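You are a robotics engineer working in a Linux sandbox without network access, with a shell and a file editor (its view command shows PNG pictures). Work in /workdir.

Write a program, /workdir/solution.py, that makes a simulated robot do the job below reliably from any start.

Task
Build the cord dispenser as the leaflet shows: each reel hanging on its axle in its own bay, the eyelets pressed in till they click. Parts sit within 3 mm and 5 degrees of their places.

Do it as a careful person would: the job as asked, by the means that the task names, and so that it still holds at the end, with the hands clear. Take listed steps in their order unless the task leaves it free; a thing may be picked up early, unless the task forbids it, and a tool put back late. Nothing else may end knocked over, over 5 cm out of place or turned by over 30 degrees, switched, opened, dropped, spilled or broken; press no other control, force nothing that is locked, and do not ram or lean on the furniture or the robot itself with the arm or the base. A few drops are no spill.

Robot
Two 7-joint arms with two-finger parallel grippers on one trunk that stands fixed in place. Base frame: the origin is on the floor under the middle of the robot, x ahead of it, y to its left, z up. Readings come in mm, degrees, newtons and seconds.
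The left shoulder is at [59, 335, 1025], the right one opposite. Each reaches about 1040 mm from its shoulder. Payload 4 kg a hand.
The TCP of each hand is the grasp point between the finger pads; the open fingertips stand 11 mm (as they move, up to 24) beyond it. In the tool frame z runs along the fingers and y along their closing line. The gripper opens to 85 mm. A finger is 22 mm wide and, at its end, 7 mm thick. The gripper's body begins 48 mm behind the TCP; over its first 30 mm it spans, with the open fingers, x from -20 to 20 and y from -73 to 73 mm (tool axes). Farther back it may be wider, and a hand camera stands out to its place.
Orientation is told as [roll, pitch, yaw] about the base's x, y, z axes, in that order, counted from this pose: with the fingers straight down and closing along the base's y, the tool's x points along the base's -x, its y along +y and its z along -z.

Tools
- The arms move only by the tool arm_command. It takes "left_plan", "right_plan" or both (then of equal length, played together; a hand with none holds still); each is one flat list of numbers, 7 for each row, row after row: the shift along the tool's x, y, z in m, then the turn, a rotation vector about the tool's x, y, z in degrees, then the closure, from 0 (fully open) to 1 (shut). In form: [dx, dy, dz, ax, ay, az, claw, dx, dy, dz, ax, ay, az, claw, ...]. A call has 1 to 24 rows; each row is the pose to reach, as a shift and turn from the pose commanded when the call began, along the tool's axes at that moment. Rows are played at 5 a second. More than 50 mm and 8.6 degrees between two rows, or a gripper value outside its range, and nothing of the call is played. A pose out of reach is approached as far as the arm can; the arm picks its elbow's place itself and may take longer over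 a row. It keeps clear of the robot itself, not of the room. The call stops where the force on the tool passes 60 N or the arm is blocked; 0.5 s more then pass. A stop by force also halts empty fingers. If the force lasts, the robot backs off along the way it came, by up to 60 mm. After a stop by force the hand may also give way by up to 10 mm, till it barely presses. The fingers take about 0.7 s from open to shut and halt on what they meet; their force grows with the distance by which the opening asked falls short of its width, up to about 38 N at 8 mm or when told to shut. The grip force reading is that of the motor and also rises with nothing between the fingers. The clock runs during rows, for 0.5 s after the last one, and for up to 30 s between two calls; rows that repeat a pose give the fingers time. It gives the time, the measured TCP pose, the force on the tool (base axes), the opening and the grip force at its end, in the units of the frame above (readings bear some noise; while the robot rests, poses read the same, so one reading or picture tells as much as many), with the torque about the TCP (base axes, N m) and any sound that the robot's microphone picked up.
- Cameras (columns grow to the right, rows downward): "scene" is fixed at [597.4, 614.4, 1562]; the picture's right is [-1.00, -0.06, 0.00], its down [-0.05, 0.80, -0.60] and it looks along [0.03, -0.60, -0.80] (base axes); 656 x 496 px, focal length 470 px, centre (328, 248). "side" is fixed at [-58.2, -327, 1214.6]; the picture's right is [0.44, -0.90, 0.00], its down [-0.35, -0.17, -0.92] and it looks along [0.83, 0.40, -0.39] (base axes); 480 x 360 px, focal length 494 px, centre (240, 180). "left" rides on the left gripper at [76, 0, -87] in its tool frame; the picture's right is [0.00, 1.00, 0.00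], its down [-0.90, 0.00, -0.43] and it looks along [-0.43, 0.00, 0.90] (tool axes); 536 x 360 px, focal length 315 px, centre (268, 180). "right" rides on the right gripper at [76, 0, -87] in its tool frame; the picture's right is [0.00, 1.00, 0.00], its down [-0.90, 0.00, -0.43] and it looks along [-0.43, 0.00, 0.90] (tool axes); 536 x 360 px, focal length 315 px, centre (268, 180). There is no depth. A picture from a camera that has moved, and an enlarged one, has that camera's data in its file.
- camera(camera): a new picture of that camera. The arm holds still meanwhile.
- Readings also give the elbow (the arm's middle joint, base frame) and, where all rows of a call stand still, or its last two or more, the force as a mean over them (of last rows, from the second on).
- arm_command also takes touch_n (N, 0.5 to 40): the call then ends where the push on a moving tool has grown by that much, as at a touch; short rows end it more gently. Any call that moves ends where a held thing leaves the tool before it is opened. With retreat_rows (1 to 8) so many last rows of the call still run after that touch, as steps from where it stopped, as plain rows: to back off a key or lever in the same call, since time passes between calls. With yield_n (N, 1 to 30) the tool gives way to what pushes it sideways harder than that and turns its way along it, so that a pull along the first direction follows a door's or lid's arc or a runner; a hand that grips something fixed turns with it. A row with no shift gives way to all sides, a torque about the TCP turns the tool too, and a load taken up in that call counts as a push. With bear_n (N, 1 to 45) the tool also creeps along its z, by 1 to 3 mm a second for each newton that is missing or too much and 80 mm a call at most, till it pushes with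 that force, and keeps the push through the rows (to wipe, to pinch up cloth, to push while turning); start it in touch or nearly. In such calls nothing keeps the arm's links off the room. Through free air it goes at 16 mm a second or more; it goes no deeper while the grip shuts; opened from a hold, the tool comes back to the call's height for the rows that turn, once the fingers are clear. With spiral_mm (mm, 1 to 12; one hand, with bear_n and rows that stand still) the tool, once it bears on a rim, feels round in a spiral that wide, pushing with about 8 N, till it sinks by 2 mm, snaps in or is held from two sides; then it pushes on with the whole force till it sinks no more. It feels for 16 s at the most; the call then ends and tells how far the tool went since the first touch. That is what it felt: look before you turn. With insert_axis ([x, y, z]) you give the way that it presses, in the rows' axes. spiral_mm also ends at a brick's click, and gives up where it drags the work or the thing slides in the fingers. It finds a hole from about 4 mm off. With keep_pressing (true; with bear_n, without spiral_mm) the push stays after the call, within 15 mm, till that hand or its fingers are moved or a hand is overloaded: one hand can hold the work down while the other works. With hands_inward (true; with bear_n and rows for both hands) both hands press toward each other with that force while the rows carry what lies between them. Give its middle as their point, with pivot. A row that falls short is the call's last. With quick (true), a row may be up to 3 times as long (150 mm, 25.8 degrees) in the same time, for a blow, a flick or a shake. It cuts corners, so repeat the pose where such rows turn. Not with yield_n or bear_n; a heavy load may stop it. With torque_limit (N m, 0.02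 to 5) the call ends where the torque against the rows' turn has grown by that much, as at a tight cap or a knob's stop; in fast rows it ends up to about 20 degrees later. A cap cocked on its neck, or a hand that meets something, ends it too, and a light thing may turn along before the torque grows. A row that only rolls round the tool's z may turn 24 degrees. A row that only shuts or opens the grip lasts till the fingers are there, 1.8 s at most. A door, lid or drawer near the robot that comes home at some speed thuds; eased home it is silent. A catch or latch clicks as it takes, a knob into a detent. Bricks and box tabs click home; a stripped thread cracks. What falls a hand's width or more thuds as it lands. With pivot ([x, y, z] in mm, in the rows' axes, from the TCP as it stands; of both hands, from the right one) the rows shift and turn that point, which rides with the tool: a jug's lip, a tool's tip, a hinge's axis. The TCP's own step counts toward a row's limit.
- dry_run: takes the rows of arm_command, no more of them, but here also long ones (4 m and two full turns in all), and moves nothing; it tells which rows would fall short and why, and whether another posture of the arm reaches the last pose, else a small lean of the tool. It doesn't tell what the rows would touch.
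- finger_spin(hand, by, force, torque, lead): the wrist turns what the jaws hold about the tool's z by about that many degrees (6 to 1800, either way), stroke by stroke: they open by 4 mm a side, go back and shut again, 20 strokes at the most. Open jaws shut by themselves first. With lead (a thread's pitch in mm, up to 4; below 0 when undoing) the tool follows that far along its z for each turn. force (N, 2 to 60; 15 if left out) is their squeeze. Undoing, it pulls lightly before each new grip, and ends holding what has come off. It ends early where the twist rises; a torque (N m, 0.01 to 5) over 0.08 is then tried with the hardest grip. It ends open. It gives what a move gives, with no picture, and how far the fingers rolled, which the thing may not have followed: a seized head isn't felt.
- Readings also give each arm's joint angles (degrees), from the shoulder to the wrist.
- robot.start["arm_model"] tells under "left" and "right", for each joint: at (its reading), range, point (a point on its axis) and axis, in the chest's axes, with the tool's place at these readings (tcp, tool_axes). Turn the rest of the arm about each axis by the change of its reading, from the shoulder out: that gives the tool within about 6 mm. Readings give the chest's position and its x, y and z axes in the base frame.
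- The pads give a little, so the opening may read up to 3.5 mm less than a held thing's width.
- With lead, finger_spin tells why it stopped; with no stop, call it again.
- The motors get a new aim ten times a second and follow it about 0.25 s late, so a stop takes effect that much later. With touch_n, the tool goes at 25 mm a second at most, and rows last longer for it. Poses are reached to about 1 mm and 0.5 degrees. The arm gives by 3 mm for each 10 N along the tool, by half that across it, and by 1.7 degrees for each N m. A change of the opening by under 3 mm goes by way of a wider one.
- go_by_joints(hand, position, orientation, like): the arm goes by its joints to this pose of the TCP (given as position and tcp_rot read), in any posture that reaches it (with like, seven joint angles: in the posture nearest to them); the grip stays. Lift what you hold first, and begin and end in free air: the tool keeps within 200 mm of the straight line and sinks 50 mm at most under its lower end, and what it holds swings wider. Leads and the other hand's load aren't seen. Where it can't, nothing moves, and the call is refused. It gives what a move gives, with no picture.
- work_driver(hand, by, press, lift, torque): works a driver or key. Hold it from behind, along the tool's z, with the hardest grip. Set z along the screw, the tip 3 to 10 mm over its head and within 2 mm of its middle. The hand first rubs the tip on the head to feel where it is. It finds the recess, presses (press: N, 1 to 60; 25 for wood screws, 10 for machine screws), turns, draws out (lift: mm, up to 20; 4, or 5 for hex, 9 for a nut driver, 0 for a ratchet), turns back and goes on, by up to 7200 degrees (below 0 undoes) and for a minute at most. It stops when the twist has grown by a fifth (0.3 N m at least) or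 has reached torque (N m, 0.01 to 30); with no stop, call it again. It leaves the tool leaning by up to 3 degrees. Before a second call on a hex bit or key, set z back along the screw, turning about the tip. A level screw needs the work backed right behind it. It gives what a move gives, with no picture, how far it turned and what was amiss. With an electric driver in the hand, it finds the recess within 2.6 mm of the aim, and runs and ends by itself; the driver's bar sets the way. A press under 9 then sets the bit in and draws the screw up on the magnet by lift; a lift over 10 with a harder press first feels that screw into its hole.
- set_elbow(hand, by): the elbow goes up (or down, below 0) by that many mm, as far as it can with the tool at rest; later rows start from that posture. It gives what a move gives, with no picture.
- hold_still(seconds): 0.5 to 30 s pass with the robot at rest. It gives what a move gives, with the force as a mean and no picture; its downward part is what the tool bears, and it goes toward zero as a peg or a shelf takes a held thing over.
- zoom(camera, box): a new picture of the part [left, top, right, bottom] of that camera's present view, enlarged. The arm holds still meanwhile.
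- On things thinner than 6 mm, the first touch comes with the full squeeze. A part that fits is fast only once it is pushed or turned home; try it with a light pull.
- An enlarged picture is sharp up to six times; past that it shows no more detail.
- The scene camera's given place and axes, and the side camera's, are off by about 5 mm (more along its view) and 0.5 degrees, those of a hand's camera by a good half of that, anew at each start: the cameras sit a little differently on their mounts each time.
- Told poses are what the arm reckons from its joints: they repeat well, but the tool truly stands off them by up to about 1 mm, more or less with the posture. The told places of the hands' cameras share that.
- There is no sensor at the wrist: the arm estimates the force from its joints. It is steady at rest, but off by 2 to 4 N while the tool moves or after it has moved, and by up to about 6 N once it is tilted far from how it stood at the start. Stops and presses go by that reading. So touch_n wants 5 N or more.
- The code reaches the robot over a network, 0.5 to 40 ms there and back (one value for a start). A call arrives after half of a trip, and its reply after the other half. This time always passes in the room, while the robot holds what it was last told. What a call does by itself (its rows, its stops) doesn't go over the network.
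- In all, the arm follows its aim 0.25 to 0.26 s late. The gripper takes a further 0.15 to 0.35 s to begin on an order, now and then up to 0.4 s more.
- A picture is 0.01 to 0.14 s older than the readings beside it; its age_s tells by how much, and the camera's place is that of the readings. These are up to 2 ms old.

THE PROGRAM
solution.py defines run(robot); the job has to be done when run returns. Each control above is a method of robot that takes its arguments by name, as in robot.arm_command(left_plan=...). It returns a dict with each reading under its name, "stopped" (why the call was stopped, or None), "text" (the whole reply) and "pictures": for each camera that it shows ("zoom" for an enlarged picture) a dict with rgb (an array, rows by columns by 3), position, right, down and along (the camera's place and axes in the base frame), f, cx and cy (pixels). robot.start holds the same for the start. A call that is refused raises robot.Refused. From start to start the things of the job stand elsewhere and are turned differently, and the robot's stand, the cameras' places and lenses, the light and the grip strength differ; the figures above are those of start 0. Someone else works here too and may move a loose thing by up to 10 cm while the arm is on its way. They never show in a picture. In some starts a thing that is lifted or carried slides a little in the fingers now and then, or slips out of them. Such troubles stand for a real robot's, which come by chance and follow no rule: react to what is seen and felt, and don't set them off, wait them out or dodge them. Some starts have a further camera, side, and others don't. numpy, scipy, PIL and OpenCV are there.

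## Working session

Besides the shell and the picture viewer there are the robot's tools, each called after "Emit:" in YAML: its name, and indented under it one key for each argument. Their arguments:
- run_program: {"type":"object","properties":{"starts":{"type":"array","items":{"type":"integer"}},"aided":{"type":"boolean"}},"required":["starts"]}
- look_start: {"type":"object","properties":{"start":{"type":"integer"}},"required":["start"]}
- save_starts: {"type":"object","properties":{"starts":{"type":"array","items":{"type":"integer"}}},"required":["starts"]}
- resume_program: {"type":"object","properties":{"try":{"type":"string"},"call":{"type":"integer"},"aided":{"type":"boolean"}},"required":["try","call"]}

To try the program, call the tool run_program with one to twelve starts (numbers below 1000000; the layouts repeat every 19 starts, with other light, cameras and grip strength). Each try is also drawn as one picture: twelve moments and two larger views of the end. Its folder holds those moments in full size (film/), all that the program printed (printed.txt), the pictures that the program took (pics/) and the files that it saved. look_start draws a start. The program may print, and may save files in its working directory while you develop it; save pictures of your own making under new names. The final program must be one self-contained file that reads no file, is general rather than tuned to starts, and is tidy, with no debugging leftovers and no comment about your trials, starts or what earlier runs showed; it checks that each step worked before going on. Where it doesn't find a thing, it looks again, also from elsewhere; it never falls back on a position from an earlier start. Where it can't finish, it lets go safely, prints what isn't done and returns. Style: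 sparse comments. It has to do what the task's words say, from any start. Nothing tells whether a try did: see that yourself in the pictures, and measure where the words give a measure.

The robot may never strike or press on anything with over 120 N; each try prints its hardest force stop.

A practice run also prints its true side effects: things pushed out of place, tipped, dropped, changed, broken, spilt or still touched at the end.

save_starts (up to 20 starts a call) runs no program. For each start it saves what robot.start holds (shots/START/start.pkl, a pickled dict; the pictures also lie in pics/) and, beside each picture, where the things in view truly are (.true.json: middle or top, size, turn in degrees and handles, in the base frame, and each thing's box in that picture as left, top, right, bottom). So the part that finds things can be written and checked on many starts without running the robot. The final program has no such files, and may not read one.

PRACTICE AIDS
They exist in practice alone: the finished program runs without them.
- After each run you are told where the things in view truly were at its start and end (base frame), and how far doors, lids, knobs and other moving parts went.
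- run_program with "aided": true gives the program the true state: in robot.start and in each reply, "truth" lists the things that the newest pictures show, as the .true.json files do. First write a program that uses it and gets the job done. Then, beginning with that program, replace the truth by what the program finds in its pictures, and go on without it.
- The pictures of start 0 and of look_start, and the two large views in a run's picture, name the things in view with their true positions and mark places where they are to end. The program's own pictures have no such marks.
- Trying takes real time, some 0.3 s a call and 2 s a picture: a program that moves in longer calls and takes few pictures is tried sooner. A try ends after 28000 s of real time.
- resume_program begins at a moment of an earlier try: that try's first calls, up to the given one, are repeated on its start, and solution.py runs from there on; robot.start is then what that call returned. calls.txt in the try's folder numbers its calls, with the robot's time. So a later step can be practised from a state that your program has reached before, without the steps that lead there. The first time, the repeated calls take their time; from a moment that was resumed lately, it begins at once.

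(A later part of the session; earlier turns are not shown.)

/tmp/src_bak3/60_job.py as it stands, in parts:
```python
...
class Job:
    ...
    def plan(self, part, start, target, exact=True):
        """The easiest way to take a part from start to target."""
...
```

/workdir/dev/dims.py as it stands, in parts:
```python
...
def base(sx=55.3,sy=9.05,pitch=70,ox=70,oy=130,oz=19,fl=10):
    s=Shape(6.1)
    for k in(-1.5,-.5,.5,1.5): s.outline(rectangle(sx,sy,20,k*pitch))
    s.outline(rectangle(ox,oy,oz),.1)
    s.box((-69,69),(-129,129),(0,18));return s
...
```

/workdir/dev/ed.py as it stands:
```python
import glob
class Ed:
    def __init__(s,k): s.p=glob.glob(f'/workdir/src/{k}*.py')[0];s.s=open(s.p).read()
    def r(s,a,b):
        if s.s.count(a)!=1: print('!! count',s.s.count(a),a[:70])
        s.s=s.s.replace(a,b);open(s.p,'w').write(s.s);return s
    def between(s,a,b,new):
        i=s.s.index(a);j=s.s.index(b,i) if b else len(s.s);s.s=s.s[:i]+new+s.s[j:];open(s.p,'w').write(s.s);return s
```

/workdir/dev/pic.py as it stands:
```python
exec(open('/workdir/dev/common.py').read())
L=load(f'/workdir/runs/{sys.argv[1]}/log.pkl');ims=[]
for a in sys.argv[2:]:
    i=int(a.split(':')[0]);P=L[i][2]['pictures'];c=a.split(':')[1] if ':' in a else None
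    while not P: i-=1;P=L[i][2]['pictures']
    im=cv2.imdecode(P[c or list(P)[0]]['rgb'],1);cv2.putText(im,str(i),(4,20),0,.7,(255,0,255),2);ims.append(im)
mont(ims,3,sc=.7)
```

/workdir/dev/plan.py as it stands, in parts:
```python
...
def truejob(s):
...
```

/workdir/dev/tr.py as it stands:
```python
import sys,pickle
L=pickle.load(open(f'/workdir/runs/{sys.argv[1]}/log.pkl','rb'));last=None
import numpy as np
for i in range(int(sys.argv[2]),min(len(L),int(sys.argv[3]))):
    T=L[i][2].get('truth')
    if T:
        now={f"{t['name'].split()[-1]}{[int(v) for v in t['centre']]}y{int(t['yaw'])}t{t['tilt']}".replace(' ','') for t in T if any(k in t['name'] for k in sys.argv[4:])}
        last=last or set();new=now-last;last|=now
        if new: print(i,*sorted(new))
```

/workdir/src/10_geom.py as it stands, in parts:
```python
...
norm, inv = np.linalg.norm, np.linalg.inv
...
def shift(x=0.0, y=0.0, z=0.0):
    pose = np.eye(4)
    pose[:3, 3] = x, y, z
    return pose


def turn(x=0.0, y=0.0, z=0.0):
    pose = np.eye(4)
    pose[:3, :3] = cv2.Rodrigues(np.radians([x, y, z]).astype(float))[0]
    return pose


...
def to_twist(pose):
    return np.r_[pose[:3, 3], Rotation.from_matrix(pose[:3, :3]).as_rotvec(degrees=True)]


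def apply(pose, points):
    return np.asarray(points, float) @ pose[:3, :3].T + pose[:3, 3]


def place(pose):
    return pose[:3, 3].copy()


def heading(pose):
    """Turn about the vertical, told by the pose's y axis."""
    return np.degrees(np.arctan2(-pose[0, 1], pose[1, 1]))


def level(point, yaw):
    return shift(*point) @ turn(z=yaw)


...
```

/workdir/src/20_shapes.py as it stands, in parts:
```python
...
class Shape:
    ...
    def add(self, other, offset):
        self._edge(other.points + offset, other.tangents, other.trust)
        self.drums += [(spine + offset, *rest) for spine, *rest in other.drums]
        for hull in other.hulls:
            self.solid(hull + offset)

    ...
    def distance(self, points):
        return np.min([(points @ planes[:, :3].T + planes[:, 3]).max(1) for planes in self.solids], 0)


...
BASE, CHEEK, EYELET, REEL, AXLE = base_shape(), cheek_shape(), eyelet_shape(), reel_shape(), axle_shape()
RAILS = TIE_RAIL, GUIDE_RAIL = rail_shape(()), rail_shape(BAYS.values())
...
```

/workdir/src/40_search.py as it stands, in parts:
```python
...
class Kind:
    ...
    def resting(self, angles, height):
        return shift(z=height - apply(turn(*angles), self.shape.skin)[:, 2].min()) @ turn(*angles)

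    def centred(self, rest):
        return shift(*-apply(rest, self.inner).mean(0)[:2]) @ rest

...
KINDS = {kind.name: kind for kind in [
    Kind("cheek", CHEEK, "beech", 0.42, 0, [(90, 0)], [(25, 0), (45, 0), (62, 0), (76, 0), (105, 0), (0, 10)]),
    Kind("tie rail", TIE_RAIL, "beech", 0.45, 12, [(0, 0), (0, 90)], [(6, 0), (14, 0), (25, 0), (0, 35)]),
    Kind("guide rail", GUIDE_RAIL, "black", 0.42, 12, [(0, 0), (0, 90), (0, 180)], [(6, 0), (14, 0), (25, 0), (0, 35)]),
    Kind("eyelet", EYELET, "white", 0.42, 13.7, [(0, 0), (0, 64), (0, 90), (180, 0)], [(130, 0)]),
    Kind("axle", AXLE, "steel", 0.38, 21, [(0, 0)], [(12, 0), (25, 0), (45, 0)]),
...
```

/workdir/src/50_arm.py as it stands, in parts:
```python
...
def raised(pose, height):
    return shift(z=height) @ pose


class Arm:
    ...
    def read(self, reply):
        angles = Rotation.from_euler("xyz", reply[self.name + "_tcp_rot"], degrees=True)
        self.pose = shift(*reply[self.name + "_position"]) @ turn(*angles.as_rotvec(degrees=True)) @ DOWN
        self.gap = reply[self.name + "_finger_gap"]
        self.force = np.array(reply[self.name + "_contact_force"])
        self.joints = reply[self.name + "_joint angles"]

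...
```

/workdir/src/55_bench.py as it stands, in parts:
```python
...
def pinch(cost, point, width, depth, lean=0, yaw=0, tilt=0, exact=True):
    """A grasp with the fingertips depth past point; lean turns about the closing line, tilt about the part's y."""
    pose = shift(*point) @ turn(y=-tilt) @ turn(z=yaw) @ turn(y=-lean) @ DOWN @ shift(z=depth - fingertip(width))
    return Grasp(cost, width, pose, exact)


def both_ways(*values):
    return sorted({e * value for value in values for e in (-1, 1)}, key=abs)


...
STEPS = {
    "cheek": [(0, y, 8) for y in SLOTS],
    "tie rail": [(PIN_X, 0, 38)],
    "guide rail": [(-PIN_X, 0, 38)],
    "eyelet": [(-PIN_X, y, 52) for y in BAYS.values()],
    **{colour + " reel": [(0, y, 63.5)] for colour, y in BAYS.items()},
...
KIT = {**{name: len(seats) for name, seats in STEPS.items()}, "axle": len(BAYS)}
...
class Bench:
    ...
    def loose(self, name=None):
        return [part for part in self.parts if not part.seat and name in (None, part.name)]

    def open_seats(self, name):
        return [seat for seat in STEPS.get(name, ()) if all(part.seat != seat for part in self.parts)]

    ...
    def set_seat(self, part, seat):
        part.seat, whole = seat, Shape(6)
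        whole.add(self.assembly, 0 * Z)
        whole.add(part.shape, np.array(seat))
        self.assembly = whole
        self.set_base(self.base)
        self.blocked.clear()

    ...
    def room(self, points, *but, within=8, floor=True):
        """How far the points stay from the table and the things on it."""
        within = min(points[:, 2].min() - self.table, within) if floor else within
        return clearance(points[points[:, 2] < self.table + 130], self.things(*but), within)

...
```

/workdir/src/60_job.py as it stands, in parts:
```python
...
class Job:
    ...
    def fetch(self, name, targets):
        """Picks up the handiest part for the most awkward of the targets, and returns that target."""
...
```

Emit:
run_program:
  starts: [210,212,213,214,215,216,217,218,219,220,221,222]
  aided: true

```text
start 210: the program ran to its end; ended at 768 s after 512 calls; force stops 0; side effects: none; picture: runs/020_start210/film.png
truly, at the start (base frame, mm): dispenser base middle [757.0, 37.0, 750.0], turned -98.0 degrees; side cheek middle [598.0, 184.0, 775.0], turned -70.0 degrees; side cheek middle [578.0, 269.0, 775.0], turned -91.0 degrees; side cheek middle [737.0, 216.0, 775.0], turned -98.0 degrees; side cheek middle [770.0, 281.0, 775.0], turned -96.0 degrees; steel axle middle [677.0, -274.0, 761.0], turned 169.0 degrees; red reel middle [680.0, -179.0, 776.0], turned -177.0 degrees; steel axle middle [731.0, -285.0, 761.0], turned 169.0 degrees; yellow reel middle [765.0, -174.0, 776.0], turned -177.0 degrees; steel axle middle [785.0, -296.0, 761.0], turned 169.0 degrees; blue reel middle [595.0, -184.0, 776.0], turned -177.0 degrees; guide rail middle [545.0, 21.0, 759.0], turned -98.0 degrees; tie rail middle [599.0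, 13.0, 757.0], turned -98.0 degrees; cord eyelet middle [665.0, 377.0, 755.0], turned -79.0 degrees; cord eyelet middle [714.0, 386.0, 755.0], turned -79.0 degrees; cord eyelet middle [764.0, 395.0, 755.0], turned -79.0 degrees
truly, at the end (base frame, mm): dispenser base middle [757.0, 37.0, 750.0], turned -98.0 degrees; side cheek middle [742.0, -67.0, 783.0], turned -98.0 degrees; side cheek middle [762.0, 71.0, 783.0], turned -98.0 degrees; side cheek middle [752.0, 2.0, 783.0], turned -98.0 degrees; side cheek middle [772.0, 140.0, 783.0], turned -98.0 degrees; steel axle middle [757.0, 37.0, 804.0], turned 172.0 degrees; red reel middle [767.0, 105.0, 803.0], turned 172.0 degrees; steel axle middle [767.0, 105.0, 804.0], turned 172.0 degrees; yellow reel middle [757.0, 36.0, 803.0], turned 172.0 degrees; steel axle middle [748.0, -31.0, 804.0], turned 172.0 degrees; blue reel middle [747.0, -33.0, 803.0], turned 172.0 degrees; guide rail middle [712.0, 42.0, 785.0], turned -98.0 degrees; tie rail middle [802.0, 31.0, 783.0], turned -98.0 degrees; cord eyelet middle [702.0, -27.0, 793.0], turned -109.0 degrees; cord eyelet middle [722.0, 112.0, 793.0], turned -100.0 degrees; cord eyelet middle [712.0, 42.0, 793.0], turned -104.0 degrees

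start 212: the program ran to its end; ended at 554 s after 403 calls; force stops 0; side effects: none; picture: runs/020_start212/film.png
truly, at the start (base frame, mm): dispenser base middle [730.0, 45.0, 750.0], turned -94.0 degrees; side cheek middle [599.0, 229.0, 775.0], turned -92.0 degrees; side cheek middle [583.0, 288.0, 775.0], turned -94.0 degrees; side cheek middle [758.0, 216.0, 775.0], turned -79.0 degrees; side cheek middle [820.0, 288.0, 775.0], turned -84.0 degrees; steel axle middle [632.0, -304.0, 761.0], turned -169.0 degrees; red reel middle [625.0, -174.0, 776.0], turned -173.0 degrees; steel axle middle [686.0, -294.0, 761.0], turned -169.0 degrees; yellow reel middle [710.0, -163.0, 776.0], turned -173.0 degrees; steel axle middle [740.0, -283.0, 761.0], turned -169.0 degrees; blue reel middle [541.0, -184.0, 776.0], turned -173.0 degrees; guide rail middle [532.0, 53.0, 759.0], turned -83.0 degrees; tie rail middle [586.0, 60.0, 757.0], turned -83.0 degrees; cord eyelet middle [670.0, 399.0, 755.0], turned -124.0 degrees; cord eyelet middle [712.0, 371.0, 755.0], turned -124.0 degrees; cord eyelet middle [753.0, 343.0, 755.0], turned -124.0 degrees
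truly, at the end (base frame, mm): dispenser base middle [730.0, 45.0, 750.0], turned -94.0 degrees; side cheek middle [733.0, 80.0, 783.0], turned -94.0 degrees; side cheek middle [727.0, 10.0, 783.0], turned -94.0 degrees; side cheek middle [722.0, -59.0, 783.0], turned -94.0 degrees; side cheek middle [738.0, 150.0, 783.0], turned -94.0 degrees; steel axle middle [724.0, -24.0, 804.0], turned 176.0 degrees; red reel middle [735.0, 115.0, 803.0], turned 176.0 degrees; steel axle middle [729.0, 46.0, 804.0], turned -5.0 degrees; yellow reel middle [729.0, 45.0, 803.0], turned 175.0 degrees; steel axle middle [735.0, 115.0, 804.0], turned 176.0 degrees; blue reel middle [724.0, -24.0, 803.0], turned 176.0 degrees; guide rail middle [684.0, 49.0, 785.0], turned -94.0 degrees; tie rail middle [775.0, 43.0, 783.0], turned -94.0 degrees; cord eyelet middle [679.0, -21.0, 793.0], turned -162.0 degrees; cord eyelet middle [684.0, 49.0, 793.0], turned -145.0 degrees; cord eyelet middle [690.0, 118.0, 793.0], turned -145.0 degrees

start 213: the program ran to its end; ended at 630 s after 451 calls; force stops 0; side effects: none; picture: runs/020_start213/film.png
truly, at the start (base frame, mm): dispenser base middle [732.0, 47.0, 750.0], turned -89.0 degrees; side cheek middle [577.0, 190.0, 775.0], turned -103.0 degrees; side cheek middle [583.0, 270.0, 775.0], turned -82.0 degrees; side cheek middle [732.0, 229.0, 775.0], turned -96.0 degrees; side cheek middle [741.0, 278.0, 775.0], turned -94.0 degrees; steel axle middle [585.0, -255.0, 761.0], turned 178.0 degrees; red reel middle [701.0, -169.0, 776.0], turned 177.0 degrees; steel axle middle [640.0, -257.0, 761.0], turned 178.0 degrees; yellow reel middle [786.0, -173.0, 776.0], turned 177.0 degrees; steel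 axle middle [695.0, -259.0, 761.0], turned 178.0 degrees; blue reel middle [616.0, -165.0, 776.0], turned 177.0 degrees; guide rail middle [558.0, 24.0, 759.0], turned -100.0 degrees; tie rail middle [611.0, 15.0, 757.0], turned -100.0 degrees; cord eyelet middle [586.0, 358.0, 755.0], turned -73.0 degrees; cord eyelet middle [633.0, 372.0, 755.0], turned -73.0 degrees; cord eyelet middle [681.0, 387.0, 755.0], turned -73.0 degrees
truly, at the end (base frame, mm): dispenser base middle [732.0, 47.0, 750.0], turned -89.0 degrees; side cheek middle [733.0, -58.0, 783.0], turned -89.0 degrees; side cheek middle [732.0, 12.0, 783.0], turned -90.0 degrees; side cheek middle [732.0, 82.0, 783.0], turned -89.0 degrees; side cheek middle [731.0, 152.0, 783.0], turned -89.0 degrees; steel axle middle [732.0, -23.0, 804.0], turned 1.0 degrees; red reel middle [731.0, 117.0, 803.0], turned -179.0 degrees; yellow reel middle [732.0, 48.0, 803.0], turned -179.0 degrees; blue reel middle [732.0, -23.0, 803.0], turned 1.0 degrees; guide rail middle [686.0, 47.0, 785.0], turned -89.0 degrees; tie rail middle [777.0, 48.0, 783.0], turned -89.0 degrees; cord eyelet middle [685.0, 116.0, 793.0], turned -76.0 degrees; cord eyelet middle [686.0, 47.0, 793.0], turned -82.0 degrees; cord eyelet middle [687.0, -23.0, 793.0], turned -99.0 degrees; eyelet block middle [633.0, 372.0, 747.0], turned -73.0 degrees; axle rest middle [640.0, -257.0, 750.0], turned -92.0 degrees

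start 214: the program ran to its end; ended at 565 s after 400 calls; force stops 0; side effects: none; picture: runs/020_start214/film.png
truly, at the start (base frame, mm): dispenser base middle [741.0, 30.0, 750.0], turned -104.0 degrees; side cheek middle [618.0, 218.0, 775.0], turned -76.0 degrees; side cheek middle [576.0, 277.0, 775.0], turned -88.0 degrees; side cheek middle [748.0, 208.0, 775.0], turned -82.0 degrees; side cheek middle [718.0, 281.0, 775.0], turned -79.0 degrees; steel axle middle [560.0, -288.0, 761.0], turned 177.0 degrees; red reel middle [669.0, -178.0, 776.0], turned 173.0 degrees; steel axle middle [615.0, -291.0, 761.0], turned 177.0 degrees; yellow reel middle [753.0, -189.0, 776.0], turned 173.0 degrees; steel axle middle [669.0, -294.0, 761.0], turned 177.0 degrees; blue reel middle [584.0, -167.0, 776.0], turned 173.0 degrees; guide rail middle [557.0, 51.0, 759.0], turned -90.0 degrees; tie rail middle [611.0, 51.0, 757.0], turned -90.0 degrees; cord eyelet middle [582.0, 381.0, 755.0], turned -98.0 degrees; cord eyelet middle [632.0, 374.0, 755.0], turned -98.0 degrees; cord eyelet middle [681.0, 367.0, 755.0], turned -98.0 degrees
truly, at the end (base frame, mm): dispenser base middle [741.0, 30.0, 750.0], turned -104.0 degrees; side cheek middle [749.0, 64.0, 783.0], turned -104.0 degrees; side cheek middle [732.0, -4.0, 783.0], turned -104.0 degrees; side cheek middle [715.0, -72.0, 783.0], turned -104.0 degrees; side cheek middle [766.0, 132.0, 783.0], turned -104.0 degrees; steel axle middle [724.0, -38.0, 804.0], turned 166.0 degrees; red reel middle [758.0, 97.0, 803.0], turned -14.0 degrees; yellow reel middle [740.0, 31.0, 803.0], turned 166.0 degrees; steel axle middle [758.0, 97.0, 804.0], turned 166.0 degrees; blue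 reel middle [724.0, -38.0, 803.0], turned 166.0 degrees; guide rail middle [697.0, 41.0, 785.0], turned -104.0 degrees; tie rail middle [785.0, 19.0, 783.0], turned -104.0 degrees; cord eyelet middle [697.0, 41.0, 793.0], turned -102.0 degrees; cord eyelet middle [713.0, 108.0, 793.0], turned -107.0 degrees; cord eyelet middle [680.0, -27.0, 793.0], turned -117.0 degrees; eyelet block middle [632.0, 374.0, 747.0], turned -98.0 degrees

start 215: the program ran to its end; ended at 615 s after 435 calls; force stops 0; side effects: none; picture: runs/020_start215/film.png
truly, at the start (base frame, mm): dispenser base middle [730.0, 27.0, 750.0], turned -92.0 degrees; side cheek middle [576.0, 170.0, 775.0], turned -102.0 degrees; side cheek middle [608.0, 268.0, 775.0], turned -100.0 degrees; side cheek middle [744.0, 202.0, 775.0], turned -81.0 degrees; side cheek middle [800.0, 264.0, 775.0], turned -71.0 degrees; steel axle middle [592.0, -265.0, 761.0], turned 153.0 degrees; red reel middle [721.0, -180.0, 776.0], turned 177.0 degrees; steel axle middle [641.0, -290.0, 761.0], turned 153.0 degrees; yellow reel middle [806.0, -185.0, 776.0], turned 177.0 degrees; steel axle middle [690.0, -315.0, 761.0], turned 153.0 degrees; blue reel middle [636.0, -175.0, 776.0], turned 177.0 degrees; guide rail middle [526.0, -6.0, 759.0], turned -91.0 degrees; tie rail middle [580.0, -7.0, 757.0], turned -91.0 degrees; cord eyelet middle [636.0, 354.0, 755.0], turned -60.0 degrees; cord eyelet middle [679.0, 379.0, 755.0], turned -60.0 degrees; cord eyelet middle [722.0, 404.0, 755.0], turned -60.0 degrees
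truly, at the end (base frame, mm): dispenser base middle [731.0, 26.0, 750.0], turned -92.0 degrees; side cheek middle [732.0, 61.0, 783.0], turned -92.0 degrees; side cheek middle [734.0, 131.0, 783.0], turned -91.0 degrees; side cheek middle [730.0, -8.0, 783.0], turned -92.0 degrees; side cheek middle [728.0, -78.0, 783.0], turned -92.0 degrees; steel axle middle [729.0, -43.0, 804.0], turned 178.0 degrees; red reel middle [733.0, 96.0, 803.0], turned -2.0 degrees; steel axle middle [731.0, 26.0, 804.0], turned 178.0 degrees; yellow reel middle [732.0, 27.0, 803.0], turned 178.0 degrees; steel axle middle [733.0, 97.0, 804.0], turned 178.0 degrees; blue reel middle [729.0, -43.0, 803.0], turned 178.0 degrees; guide rail middle [685.0, 27.0, 785.0], turned -92.0 degrees; tie rail middle [776.0, 26.0, 783.0], turned -92.0 degrees; cord eyelet middle [685.0, 27.0, 793.0], turned -72.0 degrees; cord eyelet middle [683.0, -43.0, 793.0], turned -84.0 degrees; cord eyelet middle [687.0, 97.0, 793.0], turned -89.0 degrees

start 216: the program ran to its end; ended at 562 s after 403 calls; force stops 0; side effects: none; picture: runs/020_start216/film.png
truly, at the start (base frame, mm): dispenser base middle [723.0, 44.0, 750.0], turned -94.0 degrees; side cheek middle [564.0, 200.0, 775.0], turned -100.0 degrees; side cheek middle [623.0, 266.0, 775.0], turned -93.0 degrees; side cheek middle [838.0, 209.0, 775.0], turned -89.0 degrees; side cheek middle [793.0, 272.0, 775.0], turned -84.0 degrees; steel axle middle [642.0, -284.0, 761.0], turned 168.0 degrees; red reel middle [670.0, -171.0, 776.0], turned 179.0 degrees; steel axle middle [696.0, -295.0, 761.0], turned 168.0 degrees; yellow reel middle [755.0, -172.0, 776.0], turned 179.0 degrees; steel axle middle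 [749.0, -307.0, 761.0], turned 168.0 degrees; blue reel middle [585.0, -169.0, 776.0], turned 179.0 degrees; guide rail middle [556.0, 14.0, 759.0], turned -88.0 degrees; tie rail middle [610.0, 15.0, 757.0], turned -88.0 degrees; cord eyelet middle [618.0, 326.0, 755.0], turned -81.0 degrees; cord eyelet middle [667.0, 334.0, 755.0], turned -81.0 degrees; cord eyelet middle [717.0, 342.0, 755.0], turned -81.0 degrees
truly, at the end (base frame, mm): dispenser base middle [723.0, 44.0, 750.0], turned -94.0 degrees; side cheek middle [720.0, 10.0, 783.0], turned -93.0 degrees; side cheek middle [716.0, -60.0, 783.0], turned -94.0 degrees; side cheek middle [725.0, 79.0, 783.0], turned -94.0 degrees; side cheek middle [730.0, 149.0, 783.0], turned -94.0 degrees; steel axle middle [719.0, -26.0, 804.0], turned 176.0 degrees; red reel middle [727.0, 114.0, 803.0], turned 176.0 degrees; steel axle middle [723.0, 44.0, 804.0], turned 176.0 degrees; yellow reel middle [723.0, 44.0, 803.0], turned 176.0 degrees; steel axle middle [727.0, 115.0, 804.0], turned 176.0 degrees; blue reel middle [719.0, -26.0, 803.0], turned 176.0 degrees; guide rail middle [677.0, 47.0, 785.0], turned -94.0 degrees; tie rail middle [768.0, 42.0, 783.0], turned -94.0 degrees; cord eyelet middle [682.0, 117.0, 793.0], turned -75.0 degrees; cord eyelet middle [673.0, -23.0, 793.0], turned -111.0 degrees; cord eyelet middle [677.0, 47.0, 793.0], turned -109.0 degrees

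start 217: the program ran to its end; ended at 329 s after 80 calls; force stops 0; side effects: none; picture: runs/020_start217/film.png
truly, at the start (base frame, mm): dispenser base middle [767.0, 32.0, 750.0], turned -65.0 degrees; side cheek middle [611.0, 225.0, 775.0], turned -94.0 degrees; side cheek middle [598.0, 294.0, 775.0], turned -92.0 degrees; side cheek middle [770.0, 221.0, 775.0], turned -92.0 degrees; side cheek middle [743.0, 291.0, 775.0], turned -91.0 degrees; steel axle middle [614.0, -268.0, 761.0], turned -177.0 degrees; red reel middle [718.0, -181.0, 776.0], turned 179.0 degrees; steel axle middle [669.0, -265.0, 761.0], turned -177.0 degrees; yellow reel middle [803.0, -182.0, 776.0], turned 179.0 degrees; steel axle middle [724.0, -262.0, 761.0], turned -177.0 degrees; blue reel middle [633.0, -179.0, 776.0], turned 179.0 degrees; guide rail middle [522.0, 58.0, 759.0], turned -89.0 degrees; tie rail middle [576.0, 59.0, 757.0], turned -89.0 degrees; cord eyelet middle [627.0, 344.0, 755.0], turned -64.0 degrees; cord eyelet middle [672.0, 365.0, 755.0], turned -64.0 degrees; cord eyelet middle [717.0, 387.0, 755.0], turned -64.0 degrees
truly, at the end (base frame, mm): dispenser base middle [767.0, 32.0, 750.0], turned -65.0 degrees; side cheek middle [803.0, -53.0, 769.0], turned 44.0 degrees; side cheek middle [598.0, 294.0, 775.0], turned -92.0 degrees; side cheek middle [770.0, 221.0, 775.0], turned -92.0 degrees; side cheek middle [743.0, 291.0, 775.0], turned -91.0 degrees; steel axle middle [614.0, -268.0, 761.0], turned -177.0 degrees; red reel middle [718.0, -181.0, 776.0], turned 179.0 degrees; steel axle middle [669.0, -265.0, 761.0], turned -177.0 degrees; yellow reel middle [803.0, -182.0, 776.0], turned 179.0 degrees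; steel axle middle [724.0, -262.0, 761.0], turned -177.0 degrees; blue reel middle [633.0, -179.0, 776.0], turned 179.0 degrees; guide rail middle [522.0, 58.0, 759.0], turned -89.0 degrees; tie rail middle [576.0, 59.0, 757.0], turned -89.0 degrees; cord eyelet middle [627.0, 344.0, 755.0], turned -64.0 degrees; cord eyelet middle [672.0, 365.0, 755.0], turned -64.0 degrees; cord eyelet middle [717.0, 387.0, 755.0], turned -64.0 degrees
Giving up: the cheek cannot be grasped where it lies. Not mounted: cheek, cheek, cheek, cheek, tie rail, guide rail, eyelet, eyelet, eyelet, red reel, yellow reel, blue reel

start 218: the program ran to its end; ended at 575 s after 412 calls; force stops 0; side effects: none; picture: runs/020_start218/film.png
truly, at the start (base frame, mm): dispenser base middle [764.0, 49.0, 750.0], turned -86.0 degrees; side cheek middle [586.0, 200.0, 775.0], turned -101.0 degrees; side cheek middle [609.0, 271.0, 775.0], turned -101.0 degrees; side cheek middle [783.0, 225.0, 775.0], turned -85.0 degrees; side cheek middle [782.0, 290.0, 775.0], turned -91.0 degrees; steel axle middle [604.0, -270.0, 761.0], turned 180.0 degrees; red reel middle [625.0, -159.0, 776.0], turned 171.0 degrees; steel axle middle [659.0, -270.0, 761.0], turned 180.0 degrees; yellow reel middle [709.0, -171.0, 776.0], turned 171.0 degrees; steel axle middle [714.0, -270.0, 761.0], turned 180.0 degrees; blue reel middle [541.0, -146.0, 776.0], turned 171.0 degrees; guide rail middle [560.0, 36.0, 759.0], turned -88.0 degrees; tie rail middle [614.0, 39.0, 757.0], turned -88.0 degrees; cord eyelet middle [665.0, 336.0, 755.0], turned -81.0 degrees; cord eyelet middle [714.0, 344.0, 755.0], turned -81.0 degrees; cord eyelet middle [764.0, 351.0, 755.0], turned -81.0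 degrees
truly, at the end (base frame, mm): dispenser base middle [765.0, 49.0, 750.0], turned -86.0 degrees; side cheek middle [762.0, 84.0, 783.0], turned -86.0 degrees; side cheek middle [767.0, 14.0, 783.0], turned -86.0 degrees; side cheek middle [757.0, 153.0, 783.0], turned -86.0 degrees; side cheek middle [772.0, -56.0, 783.0], turned -86.0 degrees; steel axle middle [769.0, -21.0, 804.0], turned -176.0 degrees; red reel middle [760.0, 118.0, 803.0], turned -175.0 degrees; steel axle middle [765.0, 48.0, 804.0], turned -176.0 degrees; yellow reel middle [765.0, 49.0, 803.0], turned -176.0 degrees; steel axle middle [760.0, 118.0, 804.0], turned -176.0 degrees; blue reel middle [769.0, -21.0, 803.0], turned -176.0 degrees; guide rail middle [719.0, 45.0, 785.0], turned -86.0 degrees; tie rail middle [810.0, 52.0, 783.0], turned -86.0 degrees; cord eyelet middle [719.0, 45.0, 793.0], turned -98.0 degrees; cord eyelet middle [724.0, -24.0, 793.0], turned -109.0 degrees; cord eyelet middle [714.0, 115.0, 793.0], turned -106.0 degrees

start 219: the program ran to its end; ended at 570 s after 409 calls; force stops 0; side effects: none; picture: runs/020_start219/film.png
truly, at the start (base frame, mm): dispenser base middle [761.0, 32.0, 750.0], turned -107.0 degrees; side cheek middle [569.0, 164.0, 775.0], turned -85.0 degrees; side cheek middle [622.0, 215.0, 775.0], turned -84.0 degrees; side cheek middle [764.0, 232.0, 775.0], turned -89.0 degrees; side cheek middle [753.0, 286.0, 775.0], turned -83.0 degrees; steel axle middle [658.0, -305.0, 761.0], turned -172.0 degrees; red reel middle [690.0, -171.0, 776.0], turned 175.0 degrees; steel axle middle [713.0, -297.0, 761.0], turned -172.0 degrees; yellow reel middle [775.0, -178.0, 776.0], turned 175.0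 degrees; steel axle middle [767.0, -289.0, 761.0], turned -172.0 degrees; blue reel middle [605.0, -164.0, 776.0], turned 175.0 degrees; guide rail middle [558.0, 13.0, 759.0], turned -91.0 degrees; tie rail middle [612.0, 12.0, 757.0], turned -91.0 degrees; cord eyelet middle [583.0, 375.0, 755.0], turned -96.0 degrees; cord eyelet middle [632.0, 369.0, 755.0], turned -96.0 degrees; cord eyelet middle [682.0, 364.0, 755.0], turned -96.0 degrees
truly, at the end (base frame, mm): dispenser base middle [761.0, 32.0, 750.0], turned -107.0 degrees; side cheek middle [730.0, -69.0, 783.0], turned -107.0 degrees; side cheek middle [751.0, -2.0, 783.0], turned -107.0 degrees; side cheek middle [771.0, 65.0, 783.0], turned -107.0 degrees; side cheek middle [792.0, 132.0, 783.0], turned -107.0 degrees; steel axle middle [741.0, -35.0, 804.0], turned 163.0 degrees; red reel middle [781.0, 99.0, 803.0], turned 163.0 degrees; steel axle middle [781.0, 99.0, 804.0], turned 163.0 degrees; yellow reel middle [761.0, 32.0, 803.0], turned 163.0 degrees; steel axle middle [761.0, 32.0, 804.0], turned 163.0 degrees; blue reel middle [741.0, -35.0, 803.0], turned 163.0 degrees; guide rail middle [717.0, 45.0, 785.0], turned -107.0 degrees; tie rail middle [805.0, 19.0, 783.0], turned -107.0 degrees; cord eyelet middle [697.0, -22.0, 793.0], turned -105.0 degrees; cord eyelet middle [717.0, 45.0, 793.0], turned -105.0 degrees; cord eyelet middle [738.0, 112.0, 793.0], turned -112.0 degrees

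start 220: the program ran to its end; ended at 593 s after 420 calls; force stops 0; side effects: none; picture: runs/020_start220/film.png
truly, at the start (base frame, mm): dispenser base middle [708.0, 50.0, 750.0], turned -90.0 degrees; side cheek middle [597.0, 224.0, 775.0], turned -84.0 degrees; side cheek middle [588.0, 276.0, 775.0], turned -93.0 degrees; side cheek middle [804.0, 216.0, 775.0], turned -92.0 degrees; side cheek middle [817.0, 273.0, 775.0], turned -113.0 degrees; steel axle middle [636.0, -286.0, 761.0], turned -153.0 degrees; red reel middle [725.0, -145.0, 776.0], turned -179.0 degrees; steel axle middle [686.0, -261.0, 761.0], turned -153.0 degrees; yellow reel middle [810.0, -143.0, 776.0], turned -179.0 degrees; steel axle middle [735.0, -237.0, 761.0], turned -153.0 degrees; blue reel middle [640.0, -147.0, 776.0], turned -179.0 degrees; guide rail middle [534.0, 29.0, 759.0], turned -91.0 degrees; tie rail middle [588.0, 29.0, 757.0], turned -91.0 degrees; cord eyelet middle [666.0, 362.0, 755.0], turned -74.0 degrees; cord eyelet middle [714.0, 376.0, 755.0], turned -74.0 degrees; cord eyelet middle [762.0, 390.0, 755.0], turned -74.0 degrees
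truly, at the end (base frame, mm): dispenser base middle [709.0, 50.0, 750.0], turned -91.0 degrees; side cheek middle [708.0, 16.0, 783.0], turned -90.0 degrees; side cheek middle [707.0, -54.0, 783.0], turned -90.0 degrees; side cheek middle [710.0, 156.0, 783.0], turned -90.0 degrees; side cheek middle [709.0, 86.0, 783.0], turned -90.0 degrees; steel axle middle [708.0, -19.0, 804.0], turned 179.0 degrees; red reel middle [709.0, 121.0, 803.0], turned -1.0 degrees; steel axle middle [709.0, 121.0, 804.0], turned 179.0 degrees; yellow reel middle [709.0, 50.0, 803.0], turned 180.0 degrees; steel axle middle [709.0, 51.0, 804.0], turned 179.0 degrees; blue reel middle [708.0, -19.0, 803.0], turned 179.0 degrees; guide rail middle [663.0, 51.0, 785.0], turned -91.0 degrees; tie rail middle [754.0, 51.0, 783.0], turned -91.0 degrees; cord eyelet middle [664.0, 121.0, 793.0], turned -96.0 degrees; cord eyelet middle [662.0, -19.0, 793.0], turned -98.0 degrees; cord eyelet middle [663.0, 51.0, 793.0], turned -106.0 degrees

start 221: the program ran to its end; ended at 636 s after 439 calls; force stops 0; side effects: none; picture: runs/020_start221/film.png
truly, at the start (base frame, mm): dispenser base middle [735.0, 36.0, 750.0], turned -89.0 degrees; side cheek middle [568.0, 214.0, 775.0], turned -100.0 degrees; side cheek middle [572.0, 276.0, 775.0], turned -81.0 degrees; side cheek middle [699.0, 223.0, 775.0], turned -94.0 degrees; side cheek middle [888.0, 253.0, 775.0], turned -79.0 degrees; steel axle middle [671.0, -317.0, 761.0], turned -163.0 degrees; red reel middle [681.0, -166.0, 776.0], turned 172.0 degrees; steel axle middle [724.0, -301.0, 761.0], turned -163.0 degrees; yellow reel middle [765.0, -178.0, 776.0], turned 172.0 degrees; steel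 axle middle [776.0, -285.0, 761.0], turned -163.0 degrees; blue reel middle [597.0, -153.0, 776.0], turned 172.0 degrees; guide rail middle [527.0, 32.0, 759.0], turned -91.0 degrees; tie rail middle [581.0, 31.0, 757.0], turned -91.0 degrees; cord eyelet middle [615.0, 403.0, 755.0], turned -121.0 degrees; cord eyelet middle [658.0, 377.0, 755.0], turned -121.0 degrees; cord eyelet middle [701.0, 352.0, 755.0], turned -121.0 degrees
truly, at the end (base frame, mm): dispenser base middle [735.0, 36.0, 750.0], turned -89.0 degrees; side cheek middle [737.0, -69.0, 783.0], turned -89.0 degrees; side cheek middle [735.0, 71.0, 783.0], turned -89.0 degrees; side cheek middle [736.0, 1.0, 783.0], turned -89.0 degrees; side cheek middle [733.0, 141.0, 783.0], turned -89.0 degrees; red reel middle [734.0, 106.0, 803.0], turned -179.0 degrees; yellow reel middle [735.0, 36.0, 803.0], turned 1.0 degrees; steel axle middle [737.0, -34.0, 804.0], turned -179.0 degrees; blue reel middle [737.0, -34.0, 803.0], turned -179.0 degrees; guide rail middle [690.0, 35.0, 785.0], turned -89.0 degrees; tie rail middle [781.0, 37.0, 783.0], turned -89.0 degrees; cord eyelet middle [690.0, 35.0, 793.0], turned -130.0 degrees; cord eyelet middle [688.0, 105.0, 793.0], turned -134.0 degrees; cord eyelet middle [691.0, -35.0, 793.0], turned -142.0 degrees; eyelet block middle [658.0, 377.0, 747.0], turned -121.0 degrees

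start 222: the program ran to its end; ended at 638 s after 442 calls; force stops 0; side effects: none; picture: runs/020_start222/film.png
truly, at the start (base frame, mm): dispenser base middle [763.0, 15.0, 750.0], turned -88.0 degrees; side cheek middle [593.0, 188.0, 775.0], turned -84.0 degrees; side cheek middle [561.0, 248.0, 775.0], turned -101.0 degrees; side cheek middle [722.0, 180.0, 775.0], turned -92.0 degrees; side cheek middle [698.0, 258.0, 775.0], turned -117.0 degrees; steel axle middle [652.0, -303.0, 761.0], turned 175.0 degrees; red reel middle [669.0, -182.0, 776.0], turned 176.0 degrees; steel axle middle [707.0, -308.0, 761.0], turned 175.0 degrees; yellow reel middle [754.0, -187.0, 776.0], turned 176.0 degrees; steel axle middle [762.0, -312.0, 761.0], turned 175.0 degrees; blue reel middle [584.0, -176.0, 776.0], turned 176.0 degrees; guide rail middle [533.0, 21.0, 759.0], turned -91.0 degrees; tie rail middle [587.0, 20.0, 757.0], turned -91.0 degrees; cord eyelet middle [625.0, 337.0, 755.0], turned -89.0 degrees; cord eyelet middle [675.0, 338.0, 755.0], turned -89.0 degrees; cord eyelet middle [725.0, 339.0, 755.0], turned -89.0 degrees
truly, at the end (base frame, mm): dispenser base middle [764.0, 15.0, 750.0], turned -88.0 degrees; side cheek middle [767.0, -89.0, 783.0], turned -88.0 degrees; side cheek middle [762.0, 51.0, 783.0], turned -88.0 degrees; side cheek middle [765.0, -19.0, 783.0], turned -88.0 degrees; side cheek middle [760.0, 120.0, 783.0], turned 92.0 degrees; steel axle middle [766.0, -55.0, 804.0], turned -178.0 degrees; red reel middle [761.0, 86.0, 803.0], turned -177.0 degrees; steel axle middle [761.0, 86.0, 804.0], turned -178.0 degrees; yellow reel middle [763.0, 16.0, 803.0], turned -178.0 degrees; blue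 reel middle [766.0, -54.0, 803.0], turned -177.0 degrees; guide rail middle [718.0, 14.0, 785.0], turned -88.0 degrees; tie rail middle [808.0, 17.0, 783.0], turned -88.0 degrees; cord eyelet middle [715.0, 84.0, 793.0], turned -86.0 degrees; cord eyelet middle [720.0, -56.0, 793.0], turned -112.0 degrees; cord eyelet middle [718.0, 14.0, 793.0], turned -115.0 degrees; eyelet block middle [675.0, 338.0, 747.0], turned -89.0 degrees
```

```bash
cd /workdir; grep -v "found" runs/020_start217/dbg.txt | cut -c1-140 | head -40;  timeout 100 python3 dev/tr.py 020_start217 20 80 cheek | cut -c1-150 | tail -8; timeout 100 python3 dev/pic.py 020_start217 41 43 45; for r in runs/020_*; do echo $r $(grep SETBACK $r/dbg.txt | cut -c1-60 | tr '\n' ';'); done
```

```text
[2] cal 0.7
[4] cal 0.74
[18] find base 0.84 [767.47  32.27 739.78  -0.03   0.08  25.37]
[18]  plan cheek right 4.94 (array([609.62, 224.97, 740.  ]), array([ -2.04, -29.93,   0.  ]), array([693.28,  68.39,  97.34]), array([643.7
[23]   see cheek 0.57 [ 1.02  0.91  0.03  0.   -0.01  0.18] [610.7  225.81 740.03] 0.94
[25]   gap 18.2 [-1.8  1.2  0.5] [-0.22 -0.15 -0.14  0.01 -0.11  0.19]
[28] SETBACK something has slipped out of the right hand
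[28] SETBACK the cheek has slipped out of the fingers
[29] TEXT ['stopped in row 1 (right hand): the held thing left the tool; the commanded pose is now the measured one']
[33]  candidate 0.5 [797.53 -18.04 773.39  91.72   5.7    4.38]
[39]  examine cheek 0.54 [800.05 -17.99 769.59  89.91   4.8    4.8 ] True
[39]  plan cheek None inf None
[39] SETBACK the cheek cannot be grasped where it lies
[41]  candidate 0.5 [800.02 -15.7  772.73  87.85   4.6    4.19]
[47]  examine cheek 0.49 [799.73 -15.71 769.65  89.91   4.75   4.75] True
[47]  plan cheek None inf None
[47] SETBACK the cheek cannot be grasped where it lies
[49]  candidate 0.5 [799.5  -14.96 771.4   88.76   4.11   4.82]
[55]  examine cheek 0.55 [799.76 -16.38 772.01  93.36   4.01   6.04] True
[55]  plan cheek None inf None
[55] SETBACK the cheek cannot be grasped where it lies
[57]  candidate 0.5 [799.85 -15.52 772.81  87.54   4.39   4.47]
[63]  examine cheek 0.51 [799.69 -16.07 769.87  89.9    4.91   4.91] True
[63]  plan cheek None inf None
[63] SETBACK the cheek cannot be grasped where it lies
[65]  candidate 0.5 [799.5  -15.24 771.46  88.6    3.94   4.89]
[71]  examine cheek 0.52 [799.79 -16.4  770.73  91.58   4.34   5.48] True
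[71]  plan cheek None inf None
[71] SETBACK the cheek cannot be grasped where it lies
[73]  candidate 0.5 [799.79 -15.75 772.76  87.15   4.51   4.57]
[79]  examine cheek 0.51 [799.79 -16.02 770.07  91.46   4.42   5.61] True
[79]  plan cheek None inf None
[79] SETBACK the cheek cannot be grasped where it lies
[80] real 728.39 cpu 235.31
20 cheek[598,294,775]y-92t0 cheek[611,225,775]y-94t0 cheek[743,291,775]y-91t0 cheek[770,221,775]y-92t0
26 cheek[610,225,789]y-94t0
27 cheek[610,226,825]y-94t0
28 cheek[803,-54,769]y-84t89
29 cheek[803,-53,769]y44t90
runs/020_start210 [40] SETBACK something has slipped out of the left hand;[40] SETBACK the cheek has slipped out of the fingers;[132] SETBACK the cheek is not where it was;[303] SETBACK something has slipped out of the left hand;[303] SETBACK the eyelet has slipped out of the fingers;
runs/020_start212
runs/020_start213
runs/020_start214
runs/020_start215
runs/020_start216
runs/020_start217 [28] SETBACK something has slipped out of the right hand;[28] SETBACK the cheek has slipped out of the fingers;[39] SETBACK the cheek cannot be grasped where it lies;[47] SETBACK the cheek cannot be grasped where it lies;[55] SETBACK the cheek cannot be grasped where it lies;[63] SETBACK the cheek cannot be grasped where it lies;[71] SETBACK the cheek cannot be grasped where it lies;[79] SETBACK the cheek cannot be grasped where it lies;
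runs/020_start218
runs/020_start219
runs/020_start220
runs/020_start221
runs/020_start222 [370] SETBACK the axle is not where it was;
```

View /workdir/pics/a.png

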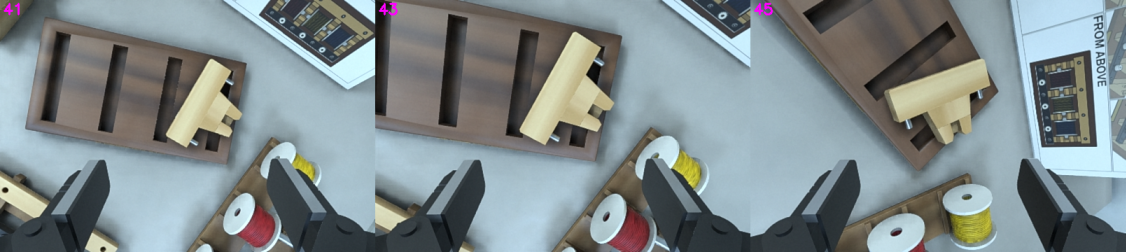

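```bash
cd /workdir && cat dev/feas.py; grep -n "def cheek_shape" -A16 src/20_shapes.py; grep -n "def fingertip" -A50 src/20_shapes.py | head -70
```

```text
__name__='x'
import sys;A=sys.argv[1:];sys.argv=sys.argv[:1]
exec(open('/workdir/dev/plan.py').read())
def dbg(*a): pass
rng=np.random.default_rng(0)
CASES={'cheek':('cheek',(90,0)),'side':('eyelet',(90,0)),'down':('eyelet',(180,0)),'axle':('axle',(0,0)),'reel':('red reel',(0,0)),'flange':('red reel',(90,0)),'tie':('tie rail',(0,0)),'edge':('guide rail',(0,90)),'flip':('guide rail',(0,180))}
for c in A:
  name,ang=CASES[c];res=[]
  for t in range(12):
    job=truejob(t);b=job.bench;kind=KINDS[name]
    for n in STEPS:
        if n==name or 'reel' in n: break
        for s in STEPS[n]: b.set_seat(b.loose(n)[0],s)
    part=b.loose(name)[0];src=place(part.pose);b.parts.remove(part)
    for p in b.loose(name): p.name='other'
    for _ in range(300):
        xy=src+rng.random()*.7*(place(b.base)-src)+rng.normal(size=3)*45
        pose=level((*xy[:2],740),rng.random()*360 if 'rail' not in name else rng.normal()*8)@kind.resting(ang,12*(c=='flip'))
        if xy[0]>520 and b.room(apply(pose,kind.shape.skin),floor=False)>(2 if c!='flip' else -.5): break
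    else: res.append('-');continue
    t0=time.time()
    b.add(kind,pose);out=[]
    def pick(part,plan,mounting=False):
        if not plan.arm: raise Setback
        job.arm=plan.arm;job.cur=part;out.append(f'{plan.cost:.0f}')
    def sd(p):
        b.parts.remove(job.cur)
        if kind.shape in RAILS and p[2,2]<.99: p=level((*p[:2,3],740),heading(p@turn(z=90))-90)@kind.resting((0,0 if p[2,2]>0 else 90),12)
        b.add(kind,p)
    job.pick=pick;job.search=b.loose;job.set_down=sd
    try: job.fetch(name,[b.loose('red reel')[0].pose] if name=='axle' else [b.base@shift(*STEPS[name][t%len(STEPS[name])])])
    except Setback: out.append('XX')
    res.append('>'.join(out)+f'({time.time()-t0:.0f}s)')
    if out[-1]=='XX' and os.environ.get('V'):
      part=b.loose(name)[0];a=job.arms[0];print([(i,round(float(a.effort(part.pose@g.pose))) if a.effort(part.pose@g.pose)<99 else np.array(a.posture(part.pose@g.pose)).round(),round(b.room(apply(part.pose@g.pose,hand_shape(part.opening(g)).skin),part))) for i,g in enumerate(part.how.grasps) if (part.pose@g.pose)[2,2]<-.4 and c=='cheek']) or (to_twist(part.pose),sorted((round(float(b.easiest(a,part,part.pose,g.pose,part.opening(g))[0]),0),a.name[0],i) for a in job.arms for i,g in enumerate(part.how.grasps))[:4])
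  print(c,*res,flush=True)
117:def cheek_shape():
118-    shape = Shape(4)
119-    half = [(55, 1.5), (55, 30), (25.9, 30), (17, 70), (9, 70), (5.6, 66), (5.6, 52)]
120-    profile = half + [(-x, z) for x, z in half[::-1]]
121-    for y in (-9, 9):
122-        shape.outline([(x, y, z) for x, z in profile])
123-    for x, z in profile:
124-        shape.line((x, -9, z), (x, 9, z))
125-    shape.box((-55, 55), (-9, 9), (1.5, 30))
126-    shape.box((-6, 6), (-1.5, 1.5), (50, 64))
127-    shape.solid([(e * x, y, z) for x, z in ((26.1, 29), (21, 52)) for e in (-1, 1) for y in (-9, 9)])
128-    for e in (-1, 1):
129-        shape.solid([(e * x, y, z) for x, z in [(21.2, 51), (5.6, 51)] + half[3:] for y in (-9, 9)])
130-        shape.drum((e * PIN_X, 0, 35), Z, 2.95, 10, rims=())
131-    return shape
132-
133-
194:def fingertip(gap):
195-    """How far the fingertips stand beyond the TCP at an opening."""
196-    return np.sqrt(57.49 ** 2 - (gap / 2 - 5.7) ** 2) - 33
197-
198-
199-def pads_shape(gap):
200-    shape, tip = Shape(1.5), fingertip(gap)
201-    for e in (-1, 1):
202-        face, inner, outer = (e * (gap / 2 + d) for d in (0.15, 1.7, 6.8))
203-        for x, y in ((-11, face), (11, inner), (11, outer)):
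204-            shape.line((x, y, tip - 37.4), (x, y, tip - 4))
205-        for x, z in ((11, tip - 37.4), (10.4, tip - 1.9)):
206-            shape.line((x, inner, z), (x, outer, z))
207-    return shape
208-
209-
210-@functools.lru_cache
211-def hand_shape(gap, camera=True):
212-    shape, tip, half = Shape(8), fingertip(gap), gap / 2
213-    for e in (-1, 1):
214-        shape.solid([(s * x, e * y, z) for s in (-1, 1) for y in (half, half + 7)
215-                     for x, z in ((11, tip - 38), (11, tip - 2), (9, tip))])
216-        shape.box((-8, 8), (e * (half + 6), e * (half + 13.5)), (tip - 40, tip - 5))
217-        shape.solid([(x, e * y, z) for x in (-19, 19) for y, z in (
218-            (half + 1, tip - 42), (half + 6, tip - 36), (half + 31, tip - 41), (63 + gap / 8, tip - 88), (6, -78))])
219-    shape.box((-20, 20), (-45, 45), (-80, -48))
220-    shape.box((-55, 45), (-46, 46), (-200, -80))
221-    if camera:
222-        shape.box((62, 106), (-16, 16), (-122, -90))
223-    return shape
224-
225-
226-BASE, CHEEK, EYELET, REEL, AXLE = base_shape(), cheek_shape(), eyelet_shape(), reel_shape(), axle_shape()
227-RAILS = TIE_RAIL, GUIDE_RAIL = rail_shape(()), rail_shape(BAYS.values())
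228-RACKS = {
229-    **dict.fromkeys(RAILS, rack_shape(((-27, 27), (30, 40), (-12, 0)), ((21, 33), (-30, 30), (-12, -6)))),
230-    EYELET: rack_shape(((-19, 19), (-19, 19), (-13.7, 0))),
231-    AXLE: rack_shape(((-27, 27), (17, 22.5), (-21, -5)), ((-27, 27), (0, 17), (-21, -15))),
232-    REEL: rack_shape(((0, 42), (-28, 28), (-36, -28)), ((18, 24), (-28, 28), (-28, -21))),
233-}
234-
```

```bash
cd /workdir && cat > /tmp/e.py <<'EOF'
exec(open('dev/ed.py').read())
e=Ed(55)
e.between('    for lean in both_ways(0, 20, 35, 45, 55, 90):','\n\ndef rail_grasps','''    for lean in both_ways(0, 20, 35, 45, 55, 70, 90, 110, 125):
        yield pinch(4 + 2 * (abs(lean) > 90), (0, 0, 52 + 4 * (abs(lean) > 90)), 44, 1.5, lean, 90, exact=False)
    for lean, side, tilt in itertools.product(both_ways(0, 20, 35), (-90, 90), (-90, 90)):
        yield pinch(4, (0, 0, 35), 70, 4 - abs(lean) / 12, side + lean, 90, tilt, False)
''')
EOF
python3 /tmp/e.py
cat > dev/feas2.py <<'EOF'
__name__='x'
import sys;A=sys.argv[1:];sys.argv=sys.argv[:1]
exec(open('/workdir/dev/plan.py').read())
def dbg(*a): pass
CASES={'cheek':('cheek',(90,0)),'stand':('cheek',(0,0)),'side':('eyelet',(0,64)),'up':('eyelet',(0,0)),'down':('eyelet',(180,0)),'axle':('axle',(0,0)),'reel':('red reel',(0,0)),'flange':('red reel',(90,0)),'tie':('tie rail',(0,0)),'guide':('guide rail',(0,0)),'edge':('guide rail',(0,90)),'flip':('guide rail',(0,180))}
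def case(c,t):
    rng=np.random.default_rng(t);name,ang=CASES[c]
    job=truejob(t%19);b=job.bench;kind=KINDS[name]
    for n in STEPS:
        if n==name or 'reel' in n: break
        for s in STEPS[n]: b.set_seat(b.loose(n)[0],s)
    if name in('cheek','eyelet'):
        for _ in range(rng.integers(KIT[name])): S=b.open_seats(name);b.set_seat(b.loose(name)[0],S[rng.integers(len(S))])
    part=b.loose(name)[0];src=place(part.pose);b.parts.remove(part)
    for p in b.loose(name): p.name='other'
    T=[b.loose('red reel')[0].pose] if name=='axle' else [b.base@shift(*s) for s in b.open_seats(name)]
    for _ in range(300):
        u=rng.random();xy=src+u*(place(T[-1])-src)+rng.normal(size=3)*(45 if 'rail' not in name else 15)
        yaw=rng.random()*360 if 'rail' not in name else rng.normal()*5+u*heading(b.base)
        for h in (0,20):
            pose=level((*xy[:2],740),yaw)@kind.centred(kind.resting(ang,h))
            if h and BASE.distance(apply(inv(b.base),[[*xy[:2],750]]))[0]>-3: continue
            if 500<xy[0]<850 and b.room(apply(raised(pose,1.5),kind.shape.skin),floor=False)>1: return job,kind,pose,T
def solve(job,kind,pose,T):
    b=job.bench;b.add(kind,pose);out=[]
    def pick(part,plan,mounting=False):
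        if not plan.arm: raise Setback
        job.arm=plan.arm;job.cur=part;out.append(f'{plan.cost:.0f}')
    def sd(p):
        b.parts.remove(job.cur)
        if kind.shape in RAILS and p[2,2]<.99: p=level((*p[:2,3],740),heading(p@turn(z=90))-90)@kind.resting((0,0 if p[2,2]>0 else 90),12)
        b.add(kind,p)
    job.pick=pick;job.search=b.loose;job.set_down=sd
    try: job.fetch(kind.name,T)
    except Setback: out.append('XX')
    return out
if len(A)>2:
  for c in A[2:]:
    res=[];bad=[];t0=time.time()
    for t in range(int(A[0]),int(A[1])):
        k=case(c,t)
        if not k: continue
        out=solve(*k);res.append(len(out))
        if out[-1]=='XX': bad.append((t,'>'.join(out),to_twist(inv(k[0].bench.base)@k[2])[:3].round().tolist(),int(k[2][0,3])))
    print(c,len(res),'steps',np.bincount(res),'bad',bad,round(time.time()-t0),flush=True)
EOF
(timeout 560 python3 dev/feas2.py 0 60 cheek stand > /tmp/f1 2>&1 &) ; timeout 560 python3 dev/feas2.py 0 40 side down up axle reel flange tie guide > /tmp/f2 2>&1; sleep 5; tail /tmp/f1 /tmp/f2
```

```text
==> /tmp/f1 <==
cheek 60 steps [ 0  0 27 33] bad [] 401
stand 60 steps [ 0 57  3] bad [] 16

==> /tmp/f2 <==
side 40 steps [ 0 35  5] bad [(4, 'XX', [-18.0, 6.0, 28.0], 714), (17, 'XX', [-13.0, 78.0, 28.0], 710), (19, 'XX', [-23.0, -62.0, 28.0], 696), (33, 'XX', [70.0, 141.0, 8.0], 822)] 91
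down 40 steps [ 0  6 34] bad [(4, 'XX', [-17.0, 2.0, 31.0], 715), (7, 'XX', [-79.0, 98.0, 11.0], 650), (12, 'XX', [-12.0, -16.0, 31.0], 723), (17, 'XX', [-8.0, 79.0, 31.0], 714), (19, 'XX', [-25.0, -66.0, 31.0], 695), (33, 'XX', [74.0, 142.0, 11.0], 826)] 301
up 40 steps [ 0 40] bad [(4, 'XX', [-16.0, 2.0, 29.0], 715), (12, 'XX', [-13.0, -16.0, 29.0], 722)] 29
axle 40 steps [ 0 32  8] bad [(17, 'XX', [-128.0, -242.0, 5.0], 646), (18, 'XX', [-86.0, -187.0, 5.0], 626)] 39
reel 40 steps [ 0 39  1] bad [(11, 'XX', [96.0, 1.0, 28.0], 803)] 15
flange 40 steps [ 0  5 35] bad [(0, 'XX', [-106.0, -44.0, 23.0], 613), (11, 'XX', [108.0, -85.0, 23.0], 816), (18, 'XX', [51.0, -270.0, 23.0], 743), (23, 'XX', [78.0, -165.0, 23.0], 812), (25, 'XX', [114.0, -144.0, 23.0], 839)] 77
```

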